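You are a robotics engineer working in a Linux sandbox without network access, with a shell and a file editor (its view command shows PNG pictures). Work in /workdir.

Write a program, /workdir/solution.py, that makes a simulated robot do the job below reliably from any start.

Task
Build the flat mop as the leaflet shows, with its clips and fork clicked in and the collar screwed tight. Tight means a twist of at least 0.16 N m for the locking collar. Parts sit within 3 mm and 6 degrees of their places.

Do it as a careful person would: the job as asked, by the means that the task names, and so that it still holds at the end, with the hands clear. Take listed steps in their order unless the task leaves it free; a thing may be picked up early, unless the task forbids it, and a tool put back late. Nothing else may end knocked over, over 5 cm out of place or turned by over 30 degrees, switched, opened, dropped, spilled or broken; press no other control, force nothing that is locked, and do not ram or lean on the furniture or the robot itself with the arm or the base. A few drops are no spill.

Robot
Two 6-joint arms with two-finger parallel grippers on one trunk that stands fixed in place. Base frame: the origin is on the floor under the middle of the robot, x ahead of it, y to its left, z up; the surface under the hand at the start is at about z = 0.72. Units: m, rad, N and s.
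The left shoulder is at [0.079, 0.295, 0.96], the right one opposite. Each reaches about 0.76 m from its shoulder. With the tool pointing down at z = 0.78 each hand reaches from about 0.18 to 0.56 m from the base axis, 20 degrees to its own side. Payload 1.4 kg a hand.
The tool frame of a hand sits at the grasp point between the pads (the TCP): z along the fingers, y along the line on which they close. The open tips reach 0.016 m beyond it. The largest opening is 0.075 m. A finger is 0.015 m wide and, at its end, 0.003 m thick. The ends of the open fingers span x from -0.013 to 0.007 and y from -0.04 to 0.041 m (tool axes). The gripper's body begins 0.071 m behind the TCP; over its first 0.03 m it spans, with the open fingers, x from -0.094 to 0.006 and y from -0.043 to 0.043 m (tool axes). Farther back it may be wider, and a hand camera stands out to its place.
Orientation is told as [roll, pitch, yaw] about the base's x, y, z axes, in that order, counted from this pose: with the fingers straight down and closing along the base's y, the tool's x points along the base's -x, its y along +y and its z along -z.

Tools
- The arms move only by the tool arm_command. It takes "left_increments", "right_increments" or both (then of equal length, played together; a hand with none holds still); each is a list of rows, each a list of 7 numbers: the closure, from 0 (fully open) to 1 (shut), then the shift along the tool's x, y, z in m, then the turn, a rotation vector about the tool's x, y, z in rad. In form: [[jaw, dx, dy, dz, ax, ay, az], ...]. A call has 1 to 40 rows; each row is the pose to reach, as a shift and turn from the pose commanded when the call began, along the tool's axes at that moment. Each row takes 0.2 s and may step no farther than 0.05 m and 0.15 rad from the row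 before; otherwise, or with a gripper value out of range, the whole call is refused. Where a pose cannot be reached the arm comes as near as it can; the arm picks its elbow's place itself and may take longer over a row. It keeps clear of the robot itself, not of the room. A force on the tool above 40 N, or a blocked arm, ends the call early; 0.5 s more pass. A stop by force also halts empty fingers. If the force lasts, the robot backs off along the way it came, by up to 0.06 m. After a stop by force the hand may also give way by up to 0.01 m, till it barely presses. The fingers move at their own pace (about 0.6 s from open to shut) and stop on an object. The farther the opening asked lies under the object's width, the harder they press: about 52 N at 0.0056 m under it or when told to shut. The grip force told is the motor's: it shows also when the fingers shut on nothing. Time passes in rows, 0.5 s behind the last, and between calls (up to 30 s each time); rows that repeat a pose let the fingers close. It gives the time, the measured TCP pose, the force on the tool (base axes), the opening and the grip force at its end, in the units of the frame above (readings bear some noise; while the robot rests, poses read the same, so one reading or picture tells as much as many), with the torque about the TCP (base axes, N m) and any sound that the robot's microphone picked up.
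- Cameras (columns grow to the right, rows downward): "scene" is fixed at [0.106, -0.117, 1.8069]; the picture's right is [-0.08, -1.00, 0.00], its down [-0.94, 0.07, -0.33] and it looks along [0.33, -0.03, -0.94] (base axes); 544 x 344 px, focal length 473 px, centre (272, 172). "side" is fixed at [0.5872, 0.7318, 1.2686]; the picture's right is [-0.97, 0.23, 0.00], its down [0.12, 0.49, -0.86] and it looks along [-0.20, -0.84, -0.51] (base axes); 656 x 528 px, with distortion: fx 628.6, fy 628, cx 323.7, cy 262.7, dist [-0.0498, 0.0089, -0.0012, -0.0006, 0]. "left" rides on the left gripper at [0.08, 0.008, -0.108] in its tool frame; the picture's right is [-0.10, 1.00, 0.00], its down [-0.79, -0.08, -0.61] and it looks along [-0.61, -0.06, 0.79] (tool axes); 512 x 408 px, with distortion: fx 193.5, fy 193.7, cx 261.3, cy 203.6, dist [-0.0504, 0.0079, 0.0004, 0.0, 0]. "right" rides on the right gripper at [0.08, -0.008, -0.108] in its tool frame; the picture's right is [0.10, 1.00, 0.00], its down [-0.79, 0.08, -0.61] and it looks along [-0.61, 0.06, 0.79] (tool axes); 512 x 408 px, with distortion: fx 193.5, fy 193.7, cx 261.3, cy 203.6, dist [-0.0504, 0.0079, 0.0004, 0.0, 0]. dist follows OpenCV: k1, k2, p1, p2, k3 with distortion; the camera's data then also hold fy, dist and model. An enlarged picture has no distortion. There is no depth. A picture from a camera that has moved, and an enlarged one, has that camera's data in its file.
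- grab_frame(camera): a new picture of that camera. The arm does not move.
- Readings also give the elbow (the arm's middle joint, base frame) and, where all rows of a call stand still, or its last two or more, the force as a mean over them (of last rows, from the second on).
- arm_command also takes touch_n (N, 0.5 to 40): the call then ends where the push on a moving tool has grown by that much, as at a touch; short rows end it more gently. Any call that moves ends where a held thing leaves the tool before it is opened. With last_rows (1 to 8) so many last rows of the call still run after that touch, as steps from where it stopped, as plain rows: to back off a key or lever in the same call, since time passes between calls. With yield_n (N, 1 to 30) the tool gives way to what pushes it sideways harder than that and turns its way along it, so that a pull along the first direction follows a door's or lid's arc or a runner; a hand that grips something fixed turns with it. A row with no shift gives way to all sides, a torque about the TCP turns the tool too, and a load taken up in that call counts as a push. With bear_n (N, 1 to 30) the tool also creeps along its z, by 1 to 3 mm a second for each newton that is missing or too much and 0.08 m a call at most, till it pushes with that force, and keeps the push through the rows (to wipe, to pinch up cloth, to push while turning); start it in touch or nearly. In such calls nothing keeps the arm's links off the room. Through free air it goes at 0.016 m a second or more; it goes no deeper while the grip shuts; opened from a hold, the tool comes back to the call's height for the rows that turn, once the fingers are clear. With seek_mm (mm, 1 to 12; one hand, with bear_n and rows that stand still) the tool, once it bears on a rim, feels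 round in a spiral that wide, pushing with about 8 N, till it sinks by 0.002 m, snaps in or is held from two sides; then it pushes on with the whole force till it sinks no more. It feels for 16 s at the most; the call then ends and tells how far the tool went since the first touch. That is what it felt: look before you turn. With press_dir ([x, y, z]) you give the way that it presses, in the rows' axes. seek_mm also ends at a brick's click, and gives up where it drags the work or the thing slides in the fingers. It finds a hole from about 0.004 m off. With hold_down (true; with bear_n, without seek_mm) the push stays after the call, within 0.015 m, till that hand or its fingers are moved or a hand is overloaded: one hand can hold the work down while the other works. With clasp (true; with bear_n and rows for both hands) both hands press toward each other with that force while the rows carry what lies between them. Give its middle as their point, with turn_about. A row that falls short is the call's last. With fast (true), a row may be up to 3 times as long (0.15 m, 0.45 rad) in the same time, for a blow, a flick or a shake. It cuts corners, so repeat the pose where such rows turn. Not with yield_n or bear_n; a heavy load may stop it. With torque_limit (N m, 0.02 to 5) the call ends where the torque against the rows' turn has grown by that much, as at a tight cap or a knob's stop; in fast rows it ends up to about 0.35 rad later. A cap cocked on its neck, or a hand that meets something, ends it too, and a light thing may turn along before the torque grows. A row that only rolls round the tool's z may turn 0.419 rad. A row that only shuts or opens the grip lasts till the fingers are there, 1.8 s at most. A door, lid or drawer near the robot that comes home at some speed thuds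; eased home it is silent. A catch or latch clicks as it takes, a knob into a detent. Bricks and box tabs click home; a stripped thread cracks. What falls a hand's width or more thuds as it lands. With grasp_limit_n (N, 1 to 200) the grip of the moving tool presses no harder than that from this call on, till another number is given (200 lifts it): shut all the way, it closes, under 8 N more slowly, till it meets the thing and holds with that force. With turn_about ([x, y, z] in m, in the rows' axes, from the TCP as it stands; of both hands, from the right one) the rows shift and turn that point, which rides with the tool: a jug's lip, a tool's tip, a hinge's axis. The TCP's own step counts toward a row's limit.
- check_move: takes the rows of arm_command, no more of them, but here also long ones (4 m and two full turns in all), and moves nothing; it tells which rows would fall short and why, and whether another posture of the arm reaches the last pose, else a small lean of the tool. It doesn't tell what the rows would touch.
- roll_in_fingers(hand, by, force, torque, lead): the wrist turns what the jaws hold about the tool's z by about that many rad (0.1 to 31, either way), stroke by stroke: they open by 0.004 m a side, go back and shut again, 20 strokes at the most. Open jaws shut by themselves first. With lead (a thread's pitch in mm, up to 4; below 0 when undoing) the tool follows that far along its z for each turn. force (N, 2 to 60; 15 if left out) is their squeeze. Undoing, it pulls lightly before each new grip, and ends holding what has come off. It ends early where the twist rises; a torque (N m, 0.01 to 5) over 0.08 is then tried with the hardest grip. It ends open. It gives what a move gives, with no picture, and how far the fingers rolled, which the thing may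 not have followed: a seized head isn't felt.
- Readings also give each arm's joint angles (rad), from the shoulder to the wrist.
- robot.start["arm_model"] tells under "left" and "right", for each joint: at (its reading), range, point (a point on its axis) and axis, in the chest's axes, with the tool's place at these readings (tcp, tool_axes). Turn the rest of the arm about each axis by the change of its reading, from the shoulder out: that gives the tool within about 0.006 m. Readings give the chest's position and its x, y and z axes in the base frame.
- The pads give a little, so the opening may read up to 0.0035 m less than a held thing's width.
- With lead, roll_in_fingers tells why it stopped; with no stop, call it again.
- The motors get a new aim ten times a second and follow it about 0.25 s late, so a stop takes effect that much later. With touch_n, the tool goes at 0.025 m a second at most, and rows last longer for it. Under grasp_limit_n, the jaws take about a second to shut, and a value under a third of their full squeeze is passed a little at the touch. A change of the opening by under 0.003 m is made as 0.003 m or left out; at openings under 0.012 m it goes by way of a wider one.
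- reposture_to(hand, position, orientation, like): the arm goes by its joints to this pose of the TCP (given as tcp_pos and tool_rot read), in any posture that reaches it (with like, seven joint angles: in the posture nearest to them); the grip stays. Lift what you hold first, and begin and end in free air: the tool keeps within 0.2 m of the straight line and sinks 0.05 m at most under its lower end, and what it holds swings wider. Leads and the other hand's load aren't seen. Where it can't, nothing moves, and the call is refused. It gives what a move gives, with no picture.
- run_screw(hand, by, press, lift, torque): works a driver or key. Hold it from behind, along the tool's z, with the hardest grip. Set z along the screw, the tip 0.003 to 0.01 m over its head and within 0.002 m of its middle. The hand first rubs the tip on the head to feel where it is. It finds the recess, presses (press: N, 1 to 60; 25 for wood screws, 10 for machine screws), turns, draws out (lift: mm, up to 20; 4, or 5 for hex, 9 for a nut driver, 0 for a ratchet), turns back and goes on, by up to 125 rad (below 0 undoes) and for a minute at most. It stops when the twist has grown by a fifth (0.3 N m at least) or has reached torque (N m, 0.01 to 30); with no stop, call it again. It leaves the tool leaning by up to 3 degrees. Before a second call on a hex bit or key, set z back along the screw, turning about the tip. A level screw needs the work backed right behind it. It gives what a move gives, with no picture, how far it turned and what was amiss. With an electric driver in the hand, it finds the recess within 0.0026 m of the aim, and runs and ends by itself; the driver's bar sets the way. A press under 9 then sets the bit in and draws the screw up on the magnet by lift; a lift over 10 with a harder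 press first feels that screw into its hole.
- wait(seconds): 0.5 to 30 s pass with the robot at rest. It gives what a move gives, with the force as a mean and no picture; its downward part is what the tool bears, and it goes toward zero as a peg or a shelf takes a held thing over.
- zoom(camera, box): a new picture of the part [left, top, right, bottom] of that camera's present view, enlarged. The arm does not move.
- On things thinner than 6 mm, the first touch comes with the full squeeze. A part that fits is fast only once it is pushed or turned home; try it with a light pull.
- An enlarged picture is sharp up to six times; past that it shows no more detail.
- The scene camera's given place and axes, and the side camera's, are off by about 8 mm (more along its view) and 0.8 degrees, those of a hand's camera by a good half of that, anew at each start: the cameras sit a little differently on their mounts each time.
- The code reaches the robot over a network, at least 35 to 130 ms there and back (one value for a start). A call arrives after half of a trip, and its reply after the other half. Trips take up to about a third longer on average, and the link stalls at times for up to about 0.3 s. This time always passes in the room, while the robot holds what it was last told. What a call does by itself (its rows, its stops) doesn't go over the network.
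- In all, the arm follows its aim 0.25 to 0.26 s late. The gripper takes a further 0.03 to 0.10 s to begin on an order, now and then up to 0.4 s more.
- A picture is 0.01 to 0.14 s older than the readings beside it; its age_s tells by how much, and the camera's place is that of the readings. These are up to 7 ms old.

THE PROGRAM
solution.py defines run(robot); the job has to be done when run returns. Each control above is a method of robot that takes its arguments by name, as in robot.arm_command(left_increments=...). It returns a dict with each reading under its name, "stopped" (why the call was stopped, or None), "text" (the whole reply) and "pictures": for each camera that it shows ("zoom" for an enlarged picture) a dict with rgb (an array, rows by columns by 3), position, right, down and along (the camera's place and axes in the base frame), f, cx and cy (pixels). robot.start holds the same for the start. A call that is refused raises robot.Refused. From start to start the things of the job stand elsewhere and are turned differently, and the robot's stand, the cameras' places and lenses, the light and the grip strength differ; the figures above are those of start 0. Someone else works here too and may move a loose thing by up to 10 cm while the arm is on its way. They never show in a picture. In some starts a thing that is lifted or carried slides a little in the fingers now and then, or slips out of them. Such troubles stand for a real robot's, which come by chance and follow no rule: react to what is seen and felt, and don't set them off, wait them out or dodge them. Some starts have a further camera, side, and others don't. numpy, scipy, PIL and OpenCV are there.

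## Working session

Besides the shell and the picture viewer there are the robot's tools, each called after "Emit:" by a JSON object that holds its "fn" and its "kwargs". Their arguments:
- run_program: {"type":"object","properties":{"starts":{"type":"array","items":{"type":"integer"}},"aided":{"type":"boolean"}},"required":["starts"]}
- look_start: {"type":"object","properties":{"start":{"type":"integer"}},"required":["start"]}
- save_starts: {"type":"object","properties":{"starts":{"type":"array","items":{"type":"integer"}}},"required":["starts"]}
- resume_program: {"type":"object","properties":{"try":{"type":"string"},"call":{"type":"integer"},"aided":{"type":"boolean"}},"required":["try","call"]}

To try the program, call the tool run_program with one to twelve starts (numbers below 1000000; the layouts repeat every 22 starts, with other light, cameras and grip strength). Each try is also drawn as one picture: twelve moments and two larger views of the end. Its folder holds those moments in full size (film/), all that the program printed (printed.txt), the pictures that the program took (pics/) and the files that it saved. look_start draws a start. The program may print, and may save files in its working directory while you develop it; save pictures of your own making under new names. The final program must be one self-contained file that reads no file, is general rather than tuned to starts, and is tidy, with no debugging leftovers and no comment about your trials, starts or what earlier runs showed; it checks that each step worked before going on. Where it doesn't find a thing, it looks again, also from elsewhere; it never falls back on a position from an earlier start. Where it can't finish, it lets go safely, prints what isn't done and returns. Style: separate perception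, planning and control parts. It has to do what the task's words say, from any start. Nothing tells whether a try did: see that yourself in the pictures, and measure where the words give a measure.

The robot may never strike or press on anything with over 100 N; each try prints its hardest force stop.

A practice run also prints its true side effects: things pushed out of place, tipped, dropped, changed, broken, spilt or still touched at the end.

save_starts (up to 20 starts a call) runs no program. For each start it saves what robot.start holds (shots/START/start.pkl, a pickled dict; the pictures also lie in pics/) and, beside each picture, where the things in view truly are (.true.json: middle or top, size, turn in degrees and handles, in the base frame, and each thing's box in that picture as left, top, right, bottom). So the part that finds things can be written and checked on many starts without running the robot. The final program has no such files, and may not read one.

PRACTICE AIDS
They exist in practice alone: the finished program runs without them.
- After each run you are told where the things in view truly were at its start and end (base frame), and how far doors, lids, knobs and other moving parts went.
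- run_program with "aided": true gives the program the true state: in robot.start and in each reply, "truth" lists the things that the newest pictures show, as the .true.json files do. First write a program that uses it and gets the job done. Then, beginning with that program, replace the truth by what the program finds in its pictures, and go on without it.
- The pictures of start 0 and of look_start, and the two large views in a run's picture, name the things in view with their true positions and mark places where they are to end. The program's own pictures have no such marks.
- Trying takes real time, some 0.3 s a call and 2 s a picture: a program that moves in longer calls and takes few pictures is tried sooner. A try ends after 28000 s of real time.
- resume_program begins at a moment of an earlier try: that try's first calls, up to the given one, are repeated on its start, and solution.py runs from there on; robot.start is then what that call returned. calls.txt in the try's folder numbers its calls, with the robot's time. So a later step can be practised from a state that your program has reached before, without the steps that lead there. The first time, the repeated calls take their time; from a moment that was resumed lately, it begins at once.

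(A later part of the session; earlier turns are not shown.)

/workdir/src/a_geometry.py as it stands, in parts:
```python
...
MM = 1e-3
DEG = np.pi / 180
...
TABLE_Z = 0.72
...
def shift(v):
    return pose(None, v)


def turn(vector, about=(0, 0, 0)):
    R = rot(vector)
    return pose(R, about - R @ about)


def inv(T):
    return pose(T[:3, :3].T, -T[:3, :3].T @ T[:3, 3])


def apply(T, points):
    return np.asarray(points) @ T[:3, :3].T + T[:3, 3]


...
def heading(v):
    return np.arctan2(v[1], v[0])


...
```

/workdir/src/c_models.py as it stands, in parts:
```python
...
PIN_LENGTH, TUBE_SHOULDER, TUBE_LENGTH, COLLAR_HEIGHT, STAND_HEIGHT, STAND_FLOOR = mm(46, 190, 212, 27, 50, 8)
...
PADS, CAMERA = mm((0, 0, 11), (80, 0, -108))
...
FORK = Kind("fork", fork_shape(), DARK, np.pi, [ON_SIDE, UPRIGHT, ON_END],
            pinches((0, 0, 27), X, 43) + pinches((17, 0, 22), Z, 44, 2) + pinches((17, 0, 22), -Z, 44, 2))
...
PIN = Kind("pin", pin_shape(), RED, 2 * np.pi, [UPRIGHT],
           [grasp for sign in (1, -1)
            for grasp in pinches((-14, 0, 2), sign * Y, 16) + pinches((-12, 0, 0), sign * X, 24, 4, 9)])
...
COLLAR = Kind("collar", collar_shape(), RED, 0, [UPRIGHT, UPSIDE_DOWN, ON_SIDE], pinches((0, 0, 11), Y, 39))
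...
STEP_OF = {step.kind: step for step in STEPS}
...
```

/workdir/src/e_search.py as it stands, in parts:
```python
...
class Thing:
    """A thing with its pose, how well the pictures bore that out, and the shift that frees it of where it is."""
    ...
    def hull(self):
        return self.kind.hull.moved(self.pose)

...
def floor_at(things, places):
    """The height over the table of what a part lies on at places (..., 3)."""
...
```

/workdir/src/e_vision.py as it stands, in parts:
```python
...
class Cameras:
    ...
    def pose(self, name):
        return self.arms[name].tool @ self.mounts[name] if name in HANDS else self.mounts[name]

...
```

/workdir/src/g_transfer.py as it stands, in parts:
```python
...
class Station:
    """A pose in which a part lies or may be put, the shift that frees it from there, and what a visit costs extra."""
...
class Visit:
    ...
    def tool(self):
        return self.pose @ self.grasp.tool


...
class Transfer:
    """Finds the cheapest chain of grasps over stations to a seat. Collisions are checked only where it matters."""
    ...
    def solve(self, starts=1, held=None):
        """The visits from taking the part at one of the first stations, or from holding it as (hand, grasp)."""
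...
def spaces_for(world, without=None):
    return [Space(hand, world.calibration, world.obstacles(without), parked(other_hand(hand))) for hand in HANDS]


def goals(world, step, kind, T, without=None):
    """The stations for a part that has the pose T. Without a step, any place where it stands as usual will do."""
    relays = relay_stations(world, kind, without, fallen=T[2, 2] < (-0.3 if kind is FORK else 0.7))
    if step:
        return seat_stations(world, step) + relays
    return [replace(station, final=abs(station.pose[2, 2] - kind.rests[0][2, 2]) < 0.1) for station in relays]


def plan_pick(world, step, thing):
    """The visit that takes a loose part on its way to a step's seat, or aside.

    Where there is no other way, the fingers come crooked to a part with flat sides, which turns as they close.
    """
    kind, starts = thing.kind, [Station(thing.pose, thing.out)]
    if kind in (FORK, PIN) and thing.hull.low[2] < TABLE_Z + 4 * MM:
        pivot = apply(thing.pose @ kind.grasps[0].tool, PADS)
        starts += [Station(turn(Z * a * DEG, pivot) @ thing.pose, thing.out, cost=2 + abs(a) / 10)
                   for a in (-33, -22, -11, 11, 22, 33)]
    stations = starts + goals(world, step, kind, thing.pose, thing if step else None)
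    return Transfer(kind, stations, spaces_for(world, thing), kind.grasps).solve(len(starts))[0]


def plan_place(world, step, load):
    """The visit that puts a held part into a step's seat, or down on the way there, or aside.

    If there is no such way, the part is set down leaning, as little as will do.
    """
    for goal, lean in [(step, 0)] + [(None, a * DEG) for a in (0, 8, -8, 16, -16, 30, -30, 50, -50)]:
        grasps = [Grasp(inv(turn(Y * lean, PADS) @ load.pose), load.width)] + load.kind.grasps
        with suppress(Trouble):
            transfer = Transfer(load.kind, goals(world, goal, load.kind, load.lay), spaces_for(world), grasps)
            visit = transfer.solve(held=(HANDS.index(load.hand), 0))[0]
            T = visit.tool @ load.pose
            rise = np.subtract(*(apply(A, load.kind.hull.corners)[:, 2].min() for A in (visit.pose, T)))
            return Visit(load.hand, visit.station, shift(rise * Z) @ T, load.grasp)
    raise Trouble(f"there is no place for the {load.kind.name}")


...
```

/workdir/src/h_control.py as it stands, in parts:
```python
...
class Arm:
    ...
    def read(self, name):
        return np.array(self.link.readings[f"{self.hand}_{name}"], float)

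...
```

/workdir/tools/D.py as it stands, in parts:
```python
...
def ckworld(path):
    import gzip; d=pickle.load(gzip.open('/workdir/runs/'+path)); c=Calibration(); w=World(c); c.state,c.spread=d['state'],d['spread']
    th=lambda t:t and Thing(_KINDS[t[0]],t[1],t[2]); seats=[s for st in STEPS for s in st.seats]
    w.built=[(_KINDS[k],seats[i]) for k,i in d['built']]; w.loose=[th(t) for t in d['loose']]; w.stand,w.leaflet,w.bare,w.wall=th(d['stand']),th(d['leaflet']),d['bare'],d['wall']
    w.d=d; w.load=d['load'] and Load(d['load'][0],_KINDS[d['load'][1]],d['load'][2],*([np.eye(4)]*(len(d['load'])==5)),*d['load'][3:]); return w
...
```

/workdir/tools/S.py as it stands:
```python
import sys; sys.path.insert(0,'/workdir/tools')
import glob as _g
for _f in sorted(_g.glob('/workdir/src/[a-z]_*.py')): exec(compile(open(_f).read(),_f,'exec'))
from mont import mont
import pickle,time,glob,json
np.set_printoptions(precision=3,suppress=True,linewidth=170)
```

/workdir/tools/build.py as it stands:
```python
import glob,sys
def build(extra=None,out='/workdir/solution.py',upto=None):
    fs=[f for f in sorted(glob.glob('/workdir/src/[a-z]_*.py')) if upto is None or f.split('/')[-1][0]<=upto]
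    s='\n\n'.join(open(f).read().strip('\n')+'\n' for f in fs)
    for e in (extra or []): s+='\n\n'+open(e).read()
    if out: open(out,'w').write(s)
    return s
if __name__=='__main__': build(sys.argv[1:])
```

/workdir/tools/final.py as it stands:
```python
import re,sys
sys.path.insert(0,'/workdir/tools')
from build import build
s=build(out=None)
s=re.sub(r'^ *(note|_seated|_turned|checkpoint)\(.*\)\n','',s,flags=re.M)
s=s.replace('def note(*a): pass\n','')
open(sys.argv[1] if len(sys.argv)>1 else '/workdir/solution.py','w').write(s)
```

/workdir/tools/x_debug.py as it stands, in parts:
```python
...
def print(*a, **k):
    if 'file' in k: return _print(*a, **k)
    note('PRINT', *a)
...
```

```bash
cd /workdir && grep -n "^def floor_at" -A14 src/*.py | cut -d- -f3-; grep -n "STAND_HEIGHT" src/*.py | cut -c1-170; grep -n "^def stand_shape" -A10 src/c_models.py; grep -n "^FURNITURE" -A4 src/*.py; grep -n "^def resting" -A6 src/*.py; grep -n "TABLE_Z *=" src/*.py; grep -n "^TABLE_Z\|TABLE_Z," src/*.py | head -3; grep -h "  thing " runs/08[13]_*/log.txt | wc -l
```

```text
src/e_search.py:72:def floor_at(things, places):
    """The height over the table of what a part lies on at places (..., 3)."""
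    floor = np.zeros(np.shape(places)[:-1])
    for hull in (thing.hull for thing in things if thing.kind in (PLATE, STAND)):
        over = hull.distance(places * (1, 1, 0) + (hull.high[2] - MM) * Z) < 0
        floor = np.maximum(floor, over * (hull.high[2] - TABLE_Z))
    return floor


def grounded(kind, T, view, floor):
    """The pose moved along the line of sight till the thing lies on a floor that far over the table."""
    ray = apply(T, kind.middle) - view.eye
    drop = TABLE_Z + floor - apply(T, kind.hull.corners)[:, 2].min()
    return shift(ray * drop / min(ray[2], -0.3 * np.linalg.norm(ray))) @ T

src/c_models.py:92:PIN_LENGTH, TUBE_SHOULDER, TUBE_LENGTH, COLLAR_HEIGHT, STAND_HEIGHT, STAND_FLOOR = mm(46, 190, 212, 27, 50, 8)
src/e_search.py:49:    for floor in (0, STAND_HEIGHT, PLATE_TOP)[:2 + fallen]:
src/e_search.py:59:        free &= np.abs(floor_at(known, places) - floor) < (PLATE_TOP if fallen else STAND_HEIGHT) / 2
src/e_search.py:131:    upright = Thing(TUBE, stand.pose @ shift(STAND_FLOOR * Z), SURE, (STAND_HEIGHT + 0.01) * Z)
src/g_transfer.py:66:        poses.append(world.stand.pose @ shift(STAND_HEIGHT * Z))
159:def stand_shape():
160-    return body(WOOD, [mm_box((-35, 35), (-35, 35), (0, 50))], 0.3 * MM, 4 * MM)
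161-
162-
163-def leaflet_shape():
164-    """The leaning sheet with its large picture of the plate, which lies over the origin."""
165-    def sheet(colour, sides, ends, lift):
166-        return body(colour, [Solid(mm(*[(0.516 * s - 24 - lift + d, y, 0.855 * s) for s in ends for y in sides
167-                                        for d in (0, 0.5)]))], 0, 8 * MM)
168-
169-    prop = Solid(mm(*[(x, y, z) for x, z in ((-23, 0), (137, 265), (170, 0)) for y in (-108, 312)]))
src/f_planning.py:12:FURNITURE = [box((-0.15, -0.44, 0), (0.165, 0.44, 0.875)), box((-0.07, -0.05, 0), (0.03, 0.05, 2)),
src/f_planning.py-13-             box((-1, -2, 0), (2, 2, TABLE_Z))]
src/f_planning.py-14-JOINT_ROOM, SPARE_REACH, ACROSS = 0.05, 0.006, np.cos(58 * DEG)
src/f_planning.py-15-
src/f_planning.py-16-
src/c_models.py:203:def resting(shape, R):
src/c_models.py-204-    """The pose in which the shape, turned by R, lies on the table over the origin."""
src/c_models.py-205-    corners = shape.corners @ R.T
src/c_models.py-206-    middle = (corners.min(axis=0) + corners.max(axis=0)) / 2
src/c_models.py-207-    return pose(R, (-middle[0], -middle[1], TABLE_Z - corners[:, 2].min()))
src/c_models.py-208-
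src/c_models.py-209-
src/a_geometry.py:23:TABLE_Z = 0.72
src/a_geometry.py:23:TABLE_Z = 0.72
src/e_vision.py:22:    return np.array(list(itertools.product(xs, ys, (TABLE_Z, TABLE_Z + 0.05))))
161
```

```bash
cd /workdir && python - <<'E'
p='src/g_transfer.py'; s=open(p).read()
old=s[s.index('def plan_pick('):s.index('def plan_place(')]
new='''def plan_pick(world, step, thing):
    """The visit that takes a loose part on its way to a step's seat, or aside.

    A part that was measured a little too low has the room round it that it would have on its support.
    Where there is no other way, the fingers come crooked to a part with flat sides, which turns as they close.
    """
    sunk = TABLE_Z + floor_at([world.stand], thing.middle) - thing.hull.low[2]
    rise = shift(sunk * (0 < sunk < 5 * MM) * Z)
    kind, T = thing.kind, rise @ thing.pose
    starts = [Station(T, thing.out)]
    if kind in (FORK, PIN) and thing.hull.low[2] < TABLE_Z + 4 * MM:
        pivot = apply(T @ kind.grasps[0].tool, PADS)
        starts += [Station(turn(Z * a * DEG, pivot) @ T, thing.out, cost=2 + abs(a) / 10)
                   for a in (-33, -22, -11, 11, 22, 33)]
    stations = starts + goals(world, step, kind, T, thing if step else None)
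    visit = Transfer(kind, stations, spaces_for(world, thing), kind.grasps).solve(len(starts))[0]
    return replace(visit, pose=inv(rise) @ visit.pose)


'''
open(p,'w').write(s.replace(old,new))
E
cat > /tmp/cyc.py <<'E'
from D import *
from multiprocessing import Pool
def note(*a,**k): pass
import S; S.note=note
w=ckworld('083_start137/ck_481.pkl')
step=STEP_OF[COLLAR]
s0=w.calibration.state.copy(); st0=w.stand.pose.copy()
def show(ch): return ','.join(f"{v.hand[0]}{np.round(np.degrees(np.arccos(-v.tool[2,2])))}{'S' if v.station.final else ''}@{np.round(v.pose[:3,3],4).tolist()}y{heading(v.tool[:3,1])/DEG:.0f}" for v in ch)
def one(k):
    r=np.random.default_rng(k)
    w.calibration.state=s0.copy(); dp=r.normal((0.009,0.001),0.002); w.calibration.state[-3:-1]+=dp
    ds=r.normal((0.003,0,0),(0.003,0.002,0)); w.stand.pose=shift(ds)@st0
    d=r.normal((0,0,-0.001),(0.002,0.002,0.0012))
    T=shift(w.stand.pose[:3,3]+(STAND_HEIGHT)*Z+d)@turn(Z*r.uniform(0,15)*DEG)
    th=Thing(COLLAR,T); w.loose=[th]
    try: return f"{k} {np.round(d*1000,1)} {T[2,3]:.4f} {show([plan_pick(w,step,th)])}"
    except Trouble as e: return f"{k} {e}"
with Pool(os.cpu_count()) as p:
    for l in p.map(one,range(24)): print(l)
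E
time tools/py /tmp/cyc.py; grep -n "world.stand *=" src/*.py; grep -n "self.stand" src/*.py | head
```

```text
0 [0.7 2.6 0.1] 0.7709 r49.0@[0.4882, -0.2797, 0.7709]y-7
1 [ 0.9 -1.1 -0.3] 0.7704 r49.0@[0.4875, -0.2862, 0.7704]y-7
2 [ 2.3 -0.7 -0.1] 0.7707 r49.0@[0.4866, -0.2881, 0.7707]y-11
3 [-0.4 -4.  -1.3] 0.7695 r49.0@[0.4864, -0.2877, 0.7695]y-19
4 [-0.  -1.2 -0.8] 0.7699 r49.0@[0.4906, -0.2824, 0.7699]y-17
5 [ 0.2 -1.1 -1.9] 0.7688 r49.0@[0.4851, -0.2828, 0.7688]y-14
6 [2.7 1.3 0.8] 0.7715 r49.0@[0.4806, -0.2815, 0.7715]y-14
7 [-2.   0.1  0.6] 0.7714 r49.0@[0.4828, -0.2842, 0.7714]y-18
8 [-0.4 -1.9  0.1] 0.7708 r49.0@[0.4811, -0.2851, 0.7708]y-13
9 [-0.9  0.9 -0.7] 0.7700 r49.0@[0.4797, -0.2803, 0.77]y-15
10 [0.3 1.7 0. ] 0.7708 r49.0@[0.4835, -0.2803, 0.7708]y-9
11 [-1.1  1.1 -1.1] 0.7697 r49.0@[0.4882, -0.2824, 0.7697]y-16
12 [-2.4 -1.3 -2.6] 0.7682 r49.0@[0.4854, -0.2823, 0.7682]y-17
13 [ 0.8  3.7 -1. ] 0.7698 r49.0@[0.4892, -0.2787, 0.7698]y-16
14 [ 2.5  0.1 -0.4] 0.7704 r49.0@[0.4834, -0.2883, 0.7704]y-8
15 [ 1.6 -2.9  0.2] 0.7710 r49.0@[0.4884, -0.2865, 0.771]y-18
16 [-0.8  1.1 -1.4] 0.7693 r49.0@[0.4879, -0.2794, 0.7693]y-12
17 [ 0.  -1.6 -2. ] 0.7687 r49.0@[0.484, -0.2867, 0.7687]y-15
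18 [ 1.8 -0.7 -0.3] 0.7704 r49.0@[0.4895, -0.2855, 0.7704]y-8
19 [-2.9  1.2 -1.7] 0.7691 r49.0@[0.4839, -0.2826, 0.7691]y-10
20 [-1.  -1.8 -2.1] 0.7687 r49.0@[0.4888, -0.2837, 0.7687]y-20
21 [-1.6 -1.6 -2.3] 0.7684 r49.0@[0.4786, -0.2808, 0.7684]y-16
22 [-3.2  1.9  0.5] 0.7713 r49.0@[0.4785, -0.2819, 0.7713]y-14
23 [-4.3  1.8 -0.3] 0.7705 r49.0@[0.4812, -0.2853, 0.7705]y-19
src/i_worker.py:102:        world.stand = next(iter(search(STAND, views, world.built_things(), 1, doubt=6)), None)
src/i_worker.py:154:            world.stand = next((thing for thing in known if thing.kind is STAND), world.stand)
src/e_vision.py:99:        self.stand = self.leaflet = self.bare = None
src/e_vision.py:110:        return self.built_things() + [thing for thing in (self.stand, self.leaflet) if thing]
src/e_vision.py:124:        fixed = (self.stand, 2 * MM), (self.leaflet, 15 * MM)
real	0m14.423s
user	0m24.139s
sys	0m2.687s
```

```bash
cd /workdir && python tools/final.py && python tools/lint.py solution.py; diff solution.py final_082.py; cp solution.py final_084.py; rm -rf src_bak_084; cp -r src src_bak_084; grep -n -E "note\(|truth|open\(|pickle|import " solution.py | head -30
```

```text
unused top run
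2898 lines; over 120: 0 over 125: 0 max 120
1752d1751
<     A part that was measured a little too low has the room round it that it would have on its support.
1755,1758c1754
<     sunk = TABLE_Z + floor_at([world.stand], thing.middle) - thing.hull.low[2]
<     rise = shift(sunk * (0 < sunk < 5 * MM) * Z)
<     kind, T = thing.kind, rise @ thing.pose
<     starts = [Station(T, thing.out)]
---
>     kind, starts = thing.kind, [Station(thing.pose, thing.out)]
1760,1761c1756,1757
<         pivot = apply(T @ kind.grasps[0].tool, PADS)
<         starts += [Station(turn(Z * a * DEG, pivot) @ T, thing.out, cost=2 + abs(a) / 10)
---
>         pivot = apply(thing.pose @ kind.grasps[0].tool, PADS)
>         starts += [Station(turn(Z * a * DEG, pivot) @ thing.pose, thing.out, cost=2 + abs(a) / 10)
1763,1765c1759,1760
<     stations = starts + goals(world, step, kind, T, thing if step else None)
<     visit = Transfer(kind, stations, spaces_for(world, thing), kind.grasps).solve(len(starts))[0]
<     return replace(visit, pose=inv(rise) @ visit.pose)
---
>     stations = starts + goals(world, step, kind, thing.pose, thing if step else None)
>     return Transfer(kind, stations, spaces_for(world, thing), kind.grasps).solve(len(starts))[0]
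6:import itertools
7:import re
8:from contextlib import contextmanager, nullcontext, suppress
9:from copy import copy
10:from dataclasses import dataclass, field, replace
11:from functools import cached_property
13:import cv2
14:import numpy as np
15:from scipy.sparse.csgraph import dijkstra
16:from scipy.spatial import ConvexHull
17:from scipy.spatial.distance import cdist
18:from scipy.spatial.transform import Rotation
```

Emit:
{"fn": "run_program", "kwargs": {"starts": [159,144,145,146,147,148,149,151,152,153,154,155]}}

```text
start 159: the program ran to its end; ended at 1365 s after 842 calls; force stops 0; side effects: none; picture: runs/084_start159/film.png
truly, at the start (base frame, m): mop plate middle [0.41, -0.107, 0.729], turned -168.0 degrees; handle socket middle [0.645, -0.304, 0.759], turned -56.0 degrees; pivot pin middle [0.613, -0.089, 0.728], turned -143.0 degrees; handle tube middle [0.481, -0.281, 0.834], turned -56.0 degrees; cloth clip middle [0.5, 0.135, 0.73], turned -147.0 degrees; cloth clip middle [0.541, 0.057, 0.73], turned 12.0 degrees; cloth clip middle [0.621, 0.057, 0.73], turned -107.0 degrees; cloth clip middle [0.575, 0.197, 0.73], turned -5.0 degrees; swivel fork middle [0.367, 0.061, 0.736], turned 71.0 degrees; locking collar middle [0.305, -0.239, 0.733], turned -25.0 degrees; brown card box right back ear middle [0.422, 0.578, 0.721], turned to 0.0 degrees (shut 90.0, open 0.0); brown card box right lid wing middle [0.432, 0.471, 0.721], turned to 0.0 degrees (shut 90.0, open 0.0); handle stand middle [0.481, -0.281, 0.745], turned -56.0 degrees; brown card box right side middle [0.422, 0.687, 0.721], turned to 0.0 degrees (shut 90.0, open 0.0); brown card box lid middle [0.533, 0.474, 0.721], turned to 0.0 degrees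 (shut 90.0, open 0.0); brown card box back wall middle [0.533, 0.578, 0.721], turned to -0.0 degrees (shut 90.0, open 0.0)
truly, at the end (base frame, m): mop plate middle [0.407, -0.107, 0.729], turned -168.0 degrees; handle socket middle [0.407, -0.107, 0.783], turned 10.0 degrees; pivot pin middle [0.418, -0.105, 0.762], turned 13.0 degrees; handle tube middle [0.407, -0.107, 0.888], turned 168.0 degrees; cloth clip middle [0.319, -0.149, 0.739], turned -29.0 degrees; cloth clip middle [0.309, -0.104, 0.739], turned -6.0 degrees; cloth clip middle [0.505, -0.109, 0.739], turned -126.0 degrees; cloth clip middle [0.495, -0.064, 0.739], turned -67.0 degrees; swivel fork middle [0.407, -0.107, 0.751], turned 13.0 degrees; locking collar middle [0.407, -0.107, 0.817], turned -119.0 degrees; brown card box right lid wing middle [0.432, 0.471, 0.721], turned to 0.0 degrees (shut 90.0, open 0.0); handle stand middle [0.48, -0.281, 0.745], turned -56.0 degrees; brown card box right back ear middle [0.422, 0.578, 0.721], turned to 0.0 degrees (shut 90.0, open 0.0); brown card box lid flap middle [0.533, 0.375, 0.721], turned to 0.0 degrees (shut 90.0, open 0.0); brown card box lid middle [0.533, 0.474, 0.721], turned to 0.0 degrees (shut 90.0, open 0.0)
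truly, parts that move: brown card box right back ear turns from 90 (shut) to 0 (open) degrees: 0 at the start, 0 to 0 on the way, 0 at the end; brown card box right lid wing turns from 90 (shut) to 0 (open) degrees: 0 at the start, 0 to 0 on the way, 0 at the end; brown card box right side turns from 90 (shut) to 0 (open) degrees: 0 at the start, 0 to 0 on the way, 0 at the end; brown card box lid turns from 90 (shut) to 0 (open) degrees: 0 at the start, 0 to 0 on the way, 0 at the end; brown card box back wall turns from 90 (shut) to 0 (open) degrees: -0 at the start, -0 to -0 on the way, -0 at the end; brown card box lid flap turns from 90 (shut) to 0 (open) degrees: 0 at the start, 0 to 0 on the way, 0 at the end; brown card box left lid wing turns from 90 (shut) to 0 (open) degrees: 0 at the start, 0 to 0 on the way, 0 at the end
The clip has clicked in.
The clip has clicked in.
The clip has clicked in.
The clip has clicked in.
The fork has clicked in.
The socket is on.
The pin is on.
The tube is on.
The collar is on.
The collar has taken a twist of 0.23 N m.
Done.

start 144: the program ran to its end; ended at 1578 s after 961 calls; force stops 0; side effects: none; picture: runs/084_start144/film.png
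truly, at the start (base frame, m): mop plate middle [0.373, 0.055, 0.729], turned 75.0 degrees; handle socket middle [0.576, -0.121, 0.759], turned -88.0 degrees; pivot pin middle [0.543, -0.319, 0.728], turned -37.0 degrees; handle tube middle [0.602, -0.198, 0.834], turned -77.0 degrees; cloth clip middle [0.539, 0.019, 0.73], turned 41.0 degrees; cloth clip middle [0.524, 0.306, 0.73], turned 4.0 degrees; cloth clip middle [0.733, 0.169, 0.73], turned -70.0 degrees; cloth clip middle [0.47, 0.306, 0.73], turned 158.0 degrees; swivel fork middle [0.313, 0.282, 0.736], turned -175.0 degrees; locking collar middle [0.37, -0.148, 0.733], turned 111.0 degrees; brown card box lid flap middle [0.583, 0.425, 0.721], turned to 0.0 degrees (shut 90.0, open 0.0); brown card box right lid wing middle [0.482, 0.521, 0.721], turned to 0.0 degrees (shut 90.0, open 0.0); handle stand middle [0.602, -0.198, 0.745], turned -77.0 degrees
truly, at the end (base frame, m): mop plate middle [0.369, 0.051, 0.729], turned 75.0 degrees; handle socket middle [0.369, 0.051, 0.783], turned -108.0 degrees; pivot pin middle [0.366, 0.041, 0.762], turned -105.0 degrees; handle tube middle [0.369, 0.051, 0.888], turned -35.0 degrees; cloth clip middle [0.322, -0.034, 0.739], turned -109.0 degrees; cloth clip middle [0.416, 0.137, 0.739], turned 123.0 degrees; cloth clip middle [0.372, 0.149, 0.739], turned -144.0 degrees; cloth clip middle [0.366, -0.046, 0.739], turned 6.0 degrees; swivel fork middle [0.369, 0.051, 0.751], turned 75.0 degrees; locking collar middle [0.369, 0.051, 0.817], turned 17.0 degrees; brown card box right lid wing middle [0.482, 0.521, 0.721], turned to 0.0 degrees (shut 90.0, open 0.0)
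truly, parts that move: brown card box lid flap turns from 90 (shut) to 0 (open) degrees: 0 at the start, 0 to 0 on the way, 0 at the end; brown card box right lid wing turns from 90 (shut) to 0 (open) degrees: 0 at the start, 0 to 0 on the way, 0 at the end; brown card box lid turns from 90 (shut) to 0 (open) degrees: 0 at the start, 0 to 0 on the way, 0 at the end; brown card box left lid wing turns from 90 (shut) to 0 (open) degrees: 0 at the start, 0 to 0 on the way, 0 at the end; brown card box left back ear turns from 90 (shut) to 0 (open) degrees: 0 at the start, 0 to 0 on the way, 0 at the end; brown card box right back ear turns from 90 (shut) to 0 (open) degrees: 0 at the start, 0 to 0 on the way, 0 at the end; brown card box back wall turns from 90 (shut) to 0 (open) degrees: -0 at the start, -0 to -0 on the way, -0 at the end
The clip has clicked in.
The clip has clicked in.
Trouble: the fingers missed the clip.
The clip has clicked in.
The clip has clicked in.
The fork has clicked in.
The socket is on.
The pin is on.
The tube is on.
The collar is on.
The collar has taken a twist of 0.19 N m.
Done.

start 145: the program ran to its end; ended at 1503 s after 904 calls; force stops 0; side effects: none; picture: runs/084_start145/film.png
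truly, at the start (base frame, m): mop plate middle [0.402, -0.19, 0.729], turned -93.0 degrees; handle socket middle [0.576, -0.238, 0.759], turned 36.0 degrees; pivot pin middle [0.584, -0.079, 0.728], turned 1.0 degrees; handle tube middle [0.488, -0.466, 0.834], turned -112.0 degrees; cloth clip middle [0.488, 0.098, 0.73], turned -113.0 degrees; cloth clip middle [0.498, 0.015, 0.73], turned 145.0 degrees; cloth clip middle [0.465, 0.154, 0.73], turned -157.0 degrees; cloth clip middle [0.411, -0.009, 0.73], turned 130.0 degrees; swivel fork middle [0.291, 0.109, 0.736], turned -96.0 degrees; locking collar middle [0.46, -0.382, 0.733], turned -95.0 degrees; brown card box right lid wing middle [0.432, 0.321, 0.721], turned to 0.0 degrees (shut 90.0, open 0.0); brown card box lid flap middle [0.533, 0.225, 0.721], turned to 0.0 degrees (shut 90.0, open 0.0); brown card box lid middle [0.533, 0.324, 0.721], turned to 0.0 degrees (shut 90.0, open 0.0); brown card box right back ear middle [0.422, 0.428, 0.721], turned to 0.0 degrees (shut 90.0, open 0.0); brown card box back wall middle [0.533, 0.428, 0.721], turned to -0.0 degrees (shut 90.0, open 0.0)
truly, at the end (base frame, m): mop plate middle [0.396, -0.195, 0.729], turned -94.0 degrees; handle socket middle [0.396, -0.195, 0.783], turned 83.0 degrees; pivot pin middle [0.396, -0.185, 0.762], turned 86.0 degrees; handle tube middle [0.396, -0.195, 0.888], turned -77.0 degrees; cloth clip middle [0.425, -0.102, 0.739], turned -119.0 degrees; cloth clip middle [0.412, -0.292, 0.739], turned -170.0 degrees; cloth clip middle [0.379, -0.099, 0.739], turned -44.0 degrees; cloth clip middle [0.366, -0.289, 0.739], turned -79.0 degrees; swivel fork middle [0.396, -0.195, 0.751], turned 86.0 degrees; locking collar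 middle [0.396, -0.195, 0.817], turned 134.0 degrees; brown card box right back ear middle [0.422, 0.428, 0.721], turned to 0.0 degrees (shut 90.0, open 0.0); brown card box right lid wing middle [0.432, 0.321, 0.721], turned to 0.0 degrees (shut 90.0, open 0.0); brown card box right side middle [0.422, 0.537, 0.721], turned to 0.0 degrees (shut 90.0, open 0.0); handle stand middle [0.488, -0.466, 0.745], turned -112.0 degrees; brown card box lid middle [0.533, 0.324, 0.721], turned to 0.0 degrees (shut 90.0, open 0.0); brown card box back wall middle [0.533, 0.428, 0.721], turned to -0.0 degrees (shut 90.0, open 0.0)
truly, parts that move: brown card box right lid wing turns from 90 (shut) to 0 (open) degrees: 0 at the start, 0 to 0 on the way, 0 at the end; brown card box lid flap turns from 90 (shut) to 0 (open) degrees: 0 at the start, 0 to 0 on the way, 0 at the end; brown card box lid turns from 90 (shut) to 0 (open) degrees: 0 at the start, 0 to 0 on the way, 0 at the end; brown card box right back ear turns from 90 (shut) to 0 (open) degrees: 0 at the start, 0 to 0 on the way, 0 at the end; brown card box back wall turns from 90 (shut) to 0 (open) degrees: -0 at the start, -0 to -0 on the way, -0 at the end; brown card box right side turns from 90 (shut) to 0 (open) degrees: 0 at the start, 0 to 0 on the way, 0 at the end; brown card box left lid wing turns from 90 (shut) to 0 (open) degrees: 0 at the start, 0 to 0 on the way, 0 at the end
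The clip has clicked in.
The clip has clicked in.
The clip has clicked in.
The clip has clicked in.
The fork has clicked in.
The socket is on.
The pin is on.
The tube is on.
The collar is on.
The collar has taken a twist of 0.22 N m.
Done.

start 146: the program ran to its end; ended at 1444 s after 895 calls; force stops 0; side effects: none; picture: runs/084_start146/film.png
truly, at the start (base frame, m): mop plate middle [0.361, -0.063, 0.729], turned 101.0 degrees; handle socket middle [0.529, -0.49, 0.759], turned -115.0 degrees; pivot pin middle [0.513, -0.134, 0.728], turned -142.0 degrees; handle tube middle [0.581, -0.301, 0.834], turned -69.0 degrees; cloth clip middle [0.527, -0.202, 0.73], turned -1.0 degrees; cloth clip middle [0.624, -0.187, 0.73], turned 148.0 degrees; cloth clip middle [0.322, 0.168, 0.73], turned -55.0 degrees; cloth clip middle [0.701, -0.078, 0.73], turned 152.0 degrees; swivel fork middle [0.628, 0.168, 0.736], turned -105.0 degrees; locking collar middle [0.314, -0.265, 0.733], turned -151.0 degrees; brown card box lid flap middle [0.533, 0.275, 0.721], turned to 0.0 degrees (shut 90.0, open 0.0); brown card box right lid wing middle [0.432, 0.371, 0.721], turned to 0.0 degrees (shut 90.0, open 0.0); handle stand middle [0.581, -0.301, 0.745], turned -69.0 degrees
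truly, at the end (base frame, m): mop plate middle [0.364, -0.065, 0.729], turned 100.0 degrees; handle socket middle [0.364, -0.065, 0.783], turned -83.0 degrees; pivot pin middle [0.366, -0.076, 0.762], turned -80.0 degrees; handle tube middle [0.364, -0.065, 0.888], turned -28.0 degrees; cloth clip middle [0.403, -0.154, 0.739], turned 21.0 degrees; cloth clip middle [0.37, 0.033, 0.739], turned -108.0 degrees; cloth clip middle [0.324, 0.025, 0.739], turned -114.0 degrees; cloth clip middle [0.357, -0.162, 0.739], turned 88.0 degrees; swivel fork middle [0.364, -0.065, 0.751], turned 99.0 degrees; locking collar middle [0.364, -0.065, 0.817], turned -33.0 degrees; brown card box right lid wing middle [0.432, 0.371, 0.721], turned to 0.0 degrees (shut 90.0, open 0.0); brown card box right back ear middle [0.422, 0.478, 0.721], turned to 0.0 degrees (shut 90.0, open 0.0); brown card box right side middle [0.422, 0.587, 0.721], turned to 0.0 degrees (shut 90.0, open 0.0); brown card box lid middle [0.533, 0.374, 0.721], turned to 0.0 degrees (shut 90.0, open 0.0); brown card box lid flap middle [0.533, 0.275, 0.721], turned to 0.0 degrees (shut 90.0, open 0.0); brown card box back wall middle [0.533, 0.478, 0.721], turned to -0.0 degrees (shut 90.0, open 0.0)
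truly, parts that move: brown card box lid flap turns from 90 (shut) to 0 (open) degrees: 0 at the start, 0 to 0 on the way, 0 at the end; brown card box right lid wing turns from 90 (shut) to 0 (open) degrees: 0 at the start, 0 to 0 on the way, 0 at the end; brown card box right back ear turns from 90 (shut) to 0 (open) degrees: 0 at the start, 0 to 0 on the way, 0 at the end; brown card box right side turns from 90 (shut) to 0 (open) degrees: 0 at the start, 0 to 0 on the way, 0 at the end; brown card box lid turns from 90 (shut) to 0 (open) degrees: 0 at the start, 0 to 0 on the way, 0 at the end; brown card box back wall turns from 90 (shut) to 0 (open) degrees: -0 at the start, -0 to -0 on the way, -0 at the end; brown card box left lid wing turns from 90 (shut) to 0 (open) degrees: 0 at the start, 0 to 0 on the way, 0 at the end; brown card box left back ear turns from 90 (shut) to 0 (open) degrees: 0 at the start, 0 to 0 on the way, 0 at the end
The clip has clicked in.
The clip has clicked in.
The clip has clicked in.
The clip has clicked in.
The fork has clicked in.
The socket is on.
The pin is on.
The tube is on.
The collar is on.
The collar has taken a twist of 0.22 N m.
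Done.

start 147: the program ran to its end; ended at 1428 s after 870 calls; force stops 0; side effects: none; picture: runs/084_start147/film.png
truly, at the start (base frame, m): mop plate middle [0.336, -0.196, 0.729], turned 100.0 degrees; handle socket middle [0.271, -0.532, 0.759], turned 78.0 degrees; pivot pin middle [0.371, -0.461, 0.728], turned 5.0 degrees; handle tube middle [0.477, -0.374, 0.834], turned -86.0 degrees; cloth clip middle [0.535, -0.153, 0.73], turned -170.0 degrees; cloth clip middle [0.571, -0.287, 0.73], turned 52.0 degrees; cloth clip middle [0.496, -0.262, 0.73], turned -126.0 degrees; cloth clip middle [0.582, 0.065, 0.73], turned 173.0 degrees; swivel fork middle [0.459, -0.04, 0.736], turned -127.0 degrees; locking collar middle [0.401, -0.594, 0.733], turned -150.0 degrees; handle stand middle [0.477, -0.374, 0.745], turned -86.0 degrees; brown card box right lid wing middle [0.432, 0.271, 0.721], turned to 0.0 degrees (shut 90.0, open 0.0); brown card box lid flap middle [0.533, 0.175, 0.721], turned to 0.0 degrees (shut 90.0, open 0.0); brown card box lid middle [0.533, 0.274, 0.721], turned to 0.0 degrees (shut 90.0, open 0.0)
truly, at the end (base frame, m): mop plate middle [0.337, -0.195, 0.729], turned 99.0 degrees; handle socket middle [0.337, -0.195, 0.783], turned 96.0 degrees; pivot pin middle [0.335, -0.185, 0.762], turned 99.0 degrees; handle tube middle [0.337, -0.195, 0.888], turned 106.0 degrees; cloth clip middle [0.375, -0.285, 0.739], turned 11.0 degrees; cloth clip middle [0.299, -0.105, 0.739], turned -121.0 degrees; cloth clip middle [0.329, -0.293, 0.739], turned -151.0 degrees; cloth clip middle [0.344, -0.098, 0.739], turned -37.0 degrees; swivel fork middle [0.337, -0.195, 0.751], turned 99.0 degrees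; locking collar middle [0.337, -0.195, 0.817], turned 88.0 degrees; brown card box right back ear middle [0.422, 0.378, 0.721], turned to 0.0 degrees (shut 90.0, open 0.0); brown card box right lid wing middle [0.432, 0.271, 0.721], turned to 0.0 degrees (shut 90.0, open 0.0); handle stand middle [0.477, -0.374, 0.745], turned -86.0 degrees; brown card box right side middle [0.422, 0.487, 0.721], turned to 0.0 degrees (shut 90.0, open 0.0); brown card box right front ear middle [0.422, 0.597, 0.721], turned to -0.0 degrees (shut 90.0, open 0.0); brown card box back wall middle [0.533, 0.378, 0.721], turned to -0.0 degrees (shut 90.0, open 0.0)
truly, parts that move: brown card box right lid wing turns from 90 (shut) to 0 (open) degrees: 0 at the start, 0 to 0 on the way, 0 at the end; brown card box lid flap turns from 90 (shut) to 0 (open) degrees: 0 at the start, 0 to 0 on the way, 0 at the end; brown card box lid turns from 90 (shut) to 0 (open) degrees: 0 at the start, 0 to 0 on the way, 0 at the end; brown card box right back ear turns from 90 (shut) to 0 (open) degrees: 0 at the start, 0 to 0 on the way, 0 at the end; brown card box right side turns from 90 (shut) to 0 (open) degrees: 0 at the start, 0 to 0 on the way, 0 at the end; brown card box back wall turns from 90 (shut) to 0 (open) degrees: -0 at the start, -0 to -0 on the way, -0 at the end; brown card box right front ear turns from 90 (shut) to 0 (open) degrees: -0 at the start, -0 to -0 on the way, -0 at the end; brown card box left lid wing turns from 90 (shut) to 0 (open) degrees: 0 at the start, 0 to 0 on the way, 0 at the end
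The clip has clicked in.
The clip has clicked in.
The clip has clicked in.
The clip has clicked in.
The fork has clicked in.
The socket is on.
The pin is on.
The tube is on.
The collar is on.
The collar has taken a twist of 0.22 N m.
Done.

start 148: the program ran to its end; ended at 1313 s after 829 calls; force stops 0; side effects: none; picture: runs/084_start148/film.png
truly, at the start (base frame, m): mop plate middle [0.458, -0.11, 0.729], turned -90.0 degrees; handle socket middle [0.449, -0.364, 0.759], turned 6.0 degrees; pivot pin middle [0.582, 0.001, 0.728], turned -64.0 degrees; handle tube middle [0.536, -0.329, 0.834], turned -80.0 degrees; cloth clip middle [0.365, 0.102, 0.73], turned 53.0 degrees; cloth clip middle [0.417, 0.19, 0.73], turned 40.0 degrees; cloth clip middle [0.505, 0.125, 0.73], turned -10.0 degrees; cloth clip middle [0.634, -0.078, 0.73], turned -130.0 degrees; swivel fork middle [0.354, -0.129, 0.736], turned -28.0 degrees; locking collar middle [0.679, -0.343, 0.733], turned -31.0 degrees; brown card box lid flap middle [0.533, 0.275, 0.721], turned to 0.0 degrees (shut 90.0, open 0.0); brown card box right lid wing middle [0.432, 0.371, 0.721], turned to 0.0 degrees (shut 90.0, open 0.0); handle stand middle [0.536, -0.329, 0.745], turned -80.0 degrees; brown card box lid middle [0.533, 0.374, 0.721], turned to 0.0 degrees (shut 90.0, open 0.0)
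truly, at the end (base frame, m): mop plate middle [0.457, -0.112, 0.729], turned -90.0 degrees; handle socket middle [0.457, -0.111, 0.783], turned 87.0 degrees; pivot pin middle [0.457, -0.1, 0.762], turned 90.0 degrees; handle tube middle [0.457, -0.112, 0.888], turned -48.0 degrees; cloth clip middle [0.479, -0.207, 0.739], turned -13.0 degrees; cloth clip middle [0.433, -0.206, 0.739], turned 57.0 degrees; cloth clip middle [0.435, -0.016, 0.739], turned -20.0 degrees; cloth clip middle [0.481, -0.017, 0.739], turned -61.0 degrees; swivel fork middle [0.457, -0.112, 0.751], turned -90.0 degrees; locking collar middle [0.457, -0.111, 0.817], turned -24.0 degrees; brown card box right lid wing middle [0.432, 0.371, 0.721], turned to 0.0 degrees (shut 90.0, open 0.0); brown card box right back ear middle [0.422, 0.478, 0.721], turned to 0.0 degrees (shut 90.0, open 0.0); handle stand middle [0.534, -0.329, 0.745], turned -80.0 degrees; brown card box right side middle [0.422, 0.587, 0.721], turned to 0.0 degrees (shut 90.0, open 0.0); brown card box lid middle [0.533, 0.374, 0.721], turned to 0.0 degrees (shut 90.0, open 0.0); brown card box lid flap middle [0.533, 0.275, 0.721], turned to 0.0 degrees (shut 90.0, open 0.0)
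truly, parts that move: brown card box lid flap turns from 90 (shut) to 0 (open) degrees: 0 at the start, 0 to 0 on the way, 0 at the end; brown card box right lid wing turns from 90 (shut) to 0 (open) degrees: 0 at the start, 0 to 0 on the way, 0 at the end; brown card box lid turns from 90 (shut) to 0 (open) degrees: 0 at the start, 0 to 0 on the way, 0 at the end; brown card box right back ear turns from 90 (shut) to 0 (open) degrees: 0 at the start, 0 to 0 on the way, 0 at the end; brown card box right side turns from 90 (shut) to 0 (open) degrees: 0 at the start, 0 to 0 on the way, 0 at the end; brown card box left lid wing turns from 90 (shut) to 0 (open) degrees: 0 at the start, 0 to 0 on the way, 0 at the end; brown card box back wall turns from 90 (shut) to 0 (open) degrees: -0 at the start, -0 to -0 on the way, -0 at the end
The clip has clicked in.
The clip has clicked in.
The clip has clicked in.
The clip has clicked in.
The fork has clicked in.
The socket is on.
The pin is on.
The tube is on.
The collar is on.
The collar has taken a twist of 0.23 N m.
Done.

start 149: the program ran to its end; ended at 1369 s after 855 calls; force stops 0; side effects: none; picture: runs/084_start149/film.png
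truly, at the start (base frame, m): mop plate middle [0.355, -0.061, 0.729], turned -108.0 degrees; handle socket middle [0.562, -0.376, 0.759], turned 77.0 degrees; pivot pin middle [0.651, 0.089, 0.728], turned -133.0 degrees; handle tube middle [0.604, -0.179, 0.834], turned -54.0 degrees; cloth clip middle [0.515, 0.02, 0.73], turned 121.0 degrees; cloth clip middle [0.376, 0.167, 0.73], turned 158.0 degrees; cloth clip middle [0.655, 0.177, 0.73], turned 112.0 degrees; cloth clip middle [0.514, 0.22, 0.73], turned 83.0 degrees; swivel fork middle [0.446, 0.163, 0.736], turned -55.0 degrees; locking collar middle [0.333, -0.279, 0.733], turned -98.0 degrees; brown card box lid flap middle [0.533, 0.375, 0.721], turned to 0.0 degrees (shut 90.0, open 0.0); handle stand middle [0.604, -0.179, 0.745], turned -54.0 degrees; brown card box right lid wing middle [0.432, 0.471, 0.721], turned to 0.0 degrees (shut 90.0, open 0.0); brown card box lid middle [0.533, 0.474, 0.721], turned to 0.0 degrees (shut 90.0, open 0.0)
truly, at the end (base frame, m): mop plate middle [0.351, -0.065, 0.729], turned -108.0 degrees; handle socket middle [0.351, -0.064, 0.783], turned 68.0 degrees; pivot pin middle [0.355, -0.054, 0.762], turned 71.0 degrees; handle tube middle [0.351, -0.065, 0.888], turned 12.0 degrees; cloth clip middle [0.403, 0.019, 0.739], turned 105.0 degrees; cloth clip middle [0.359, 0.033, 0.739], turned 32.0 degrees; cloth clip middle [0.3, -0.148, 0.739], turned 16.0 degrees; cloth clip middle [0.344, -0.162, 0.739], turned 52.0 degrees; swivel fork middle [0.351, -0.064, 0.751], turned 71.0 degrees; locking collar middle [0.351, -0.064, 0.817], turned 47.0 degrees; brown card box right lid wing middle [0.432, 0.471, 0.721], turned to 0.0 degrees (shut 90.0, open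 0.0); brown card box right back ear middle [0.422, 0.578, 0.721], turned to 0.0 degrees (shut 90.0, open 0.0); brown card box lid flap middle [0.533, 0.375, 0.721], turned to 0.0 degrees (shut 90.0, open 0.0); brown card box lid middle [0.533, 0.474, 0.721], turned to 0.0 degrees (shut 90.0, open 0.0)
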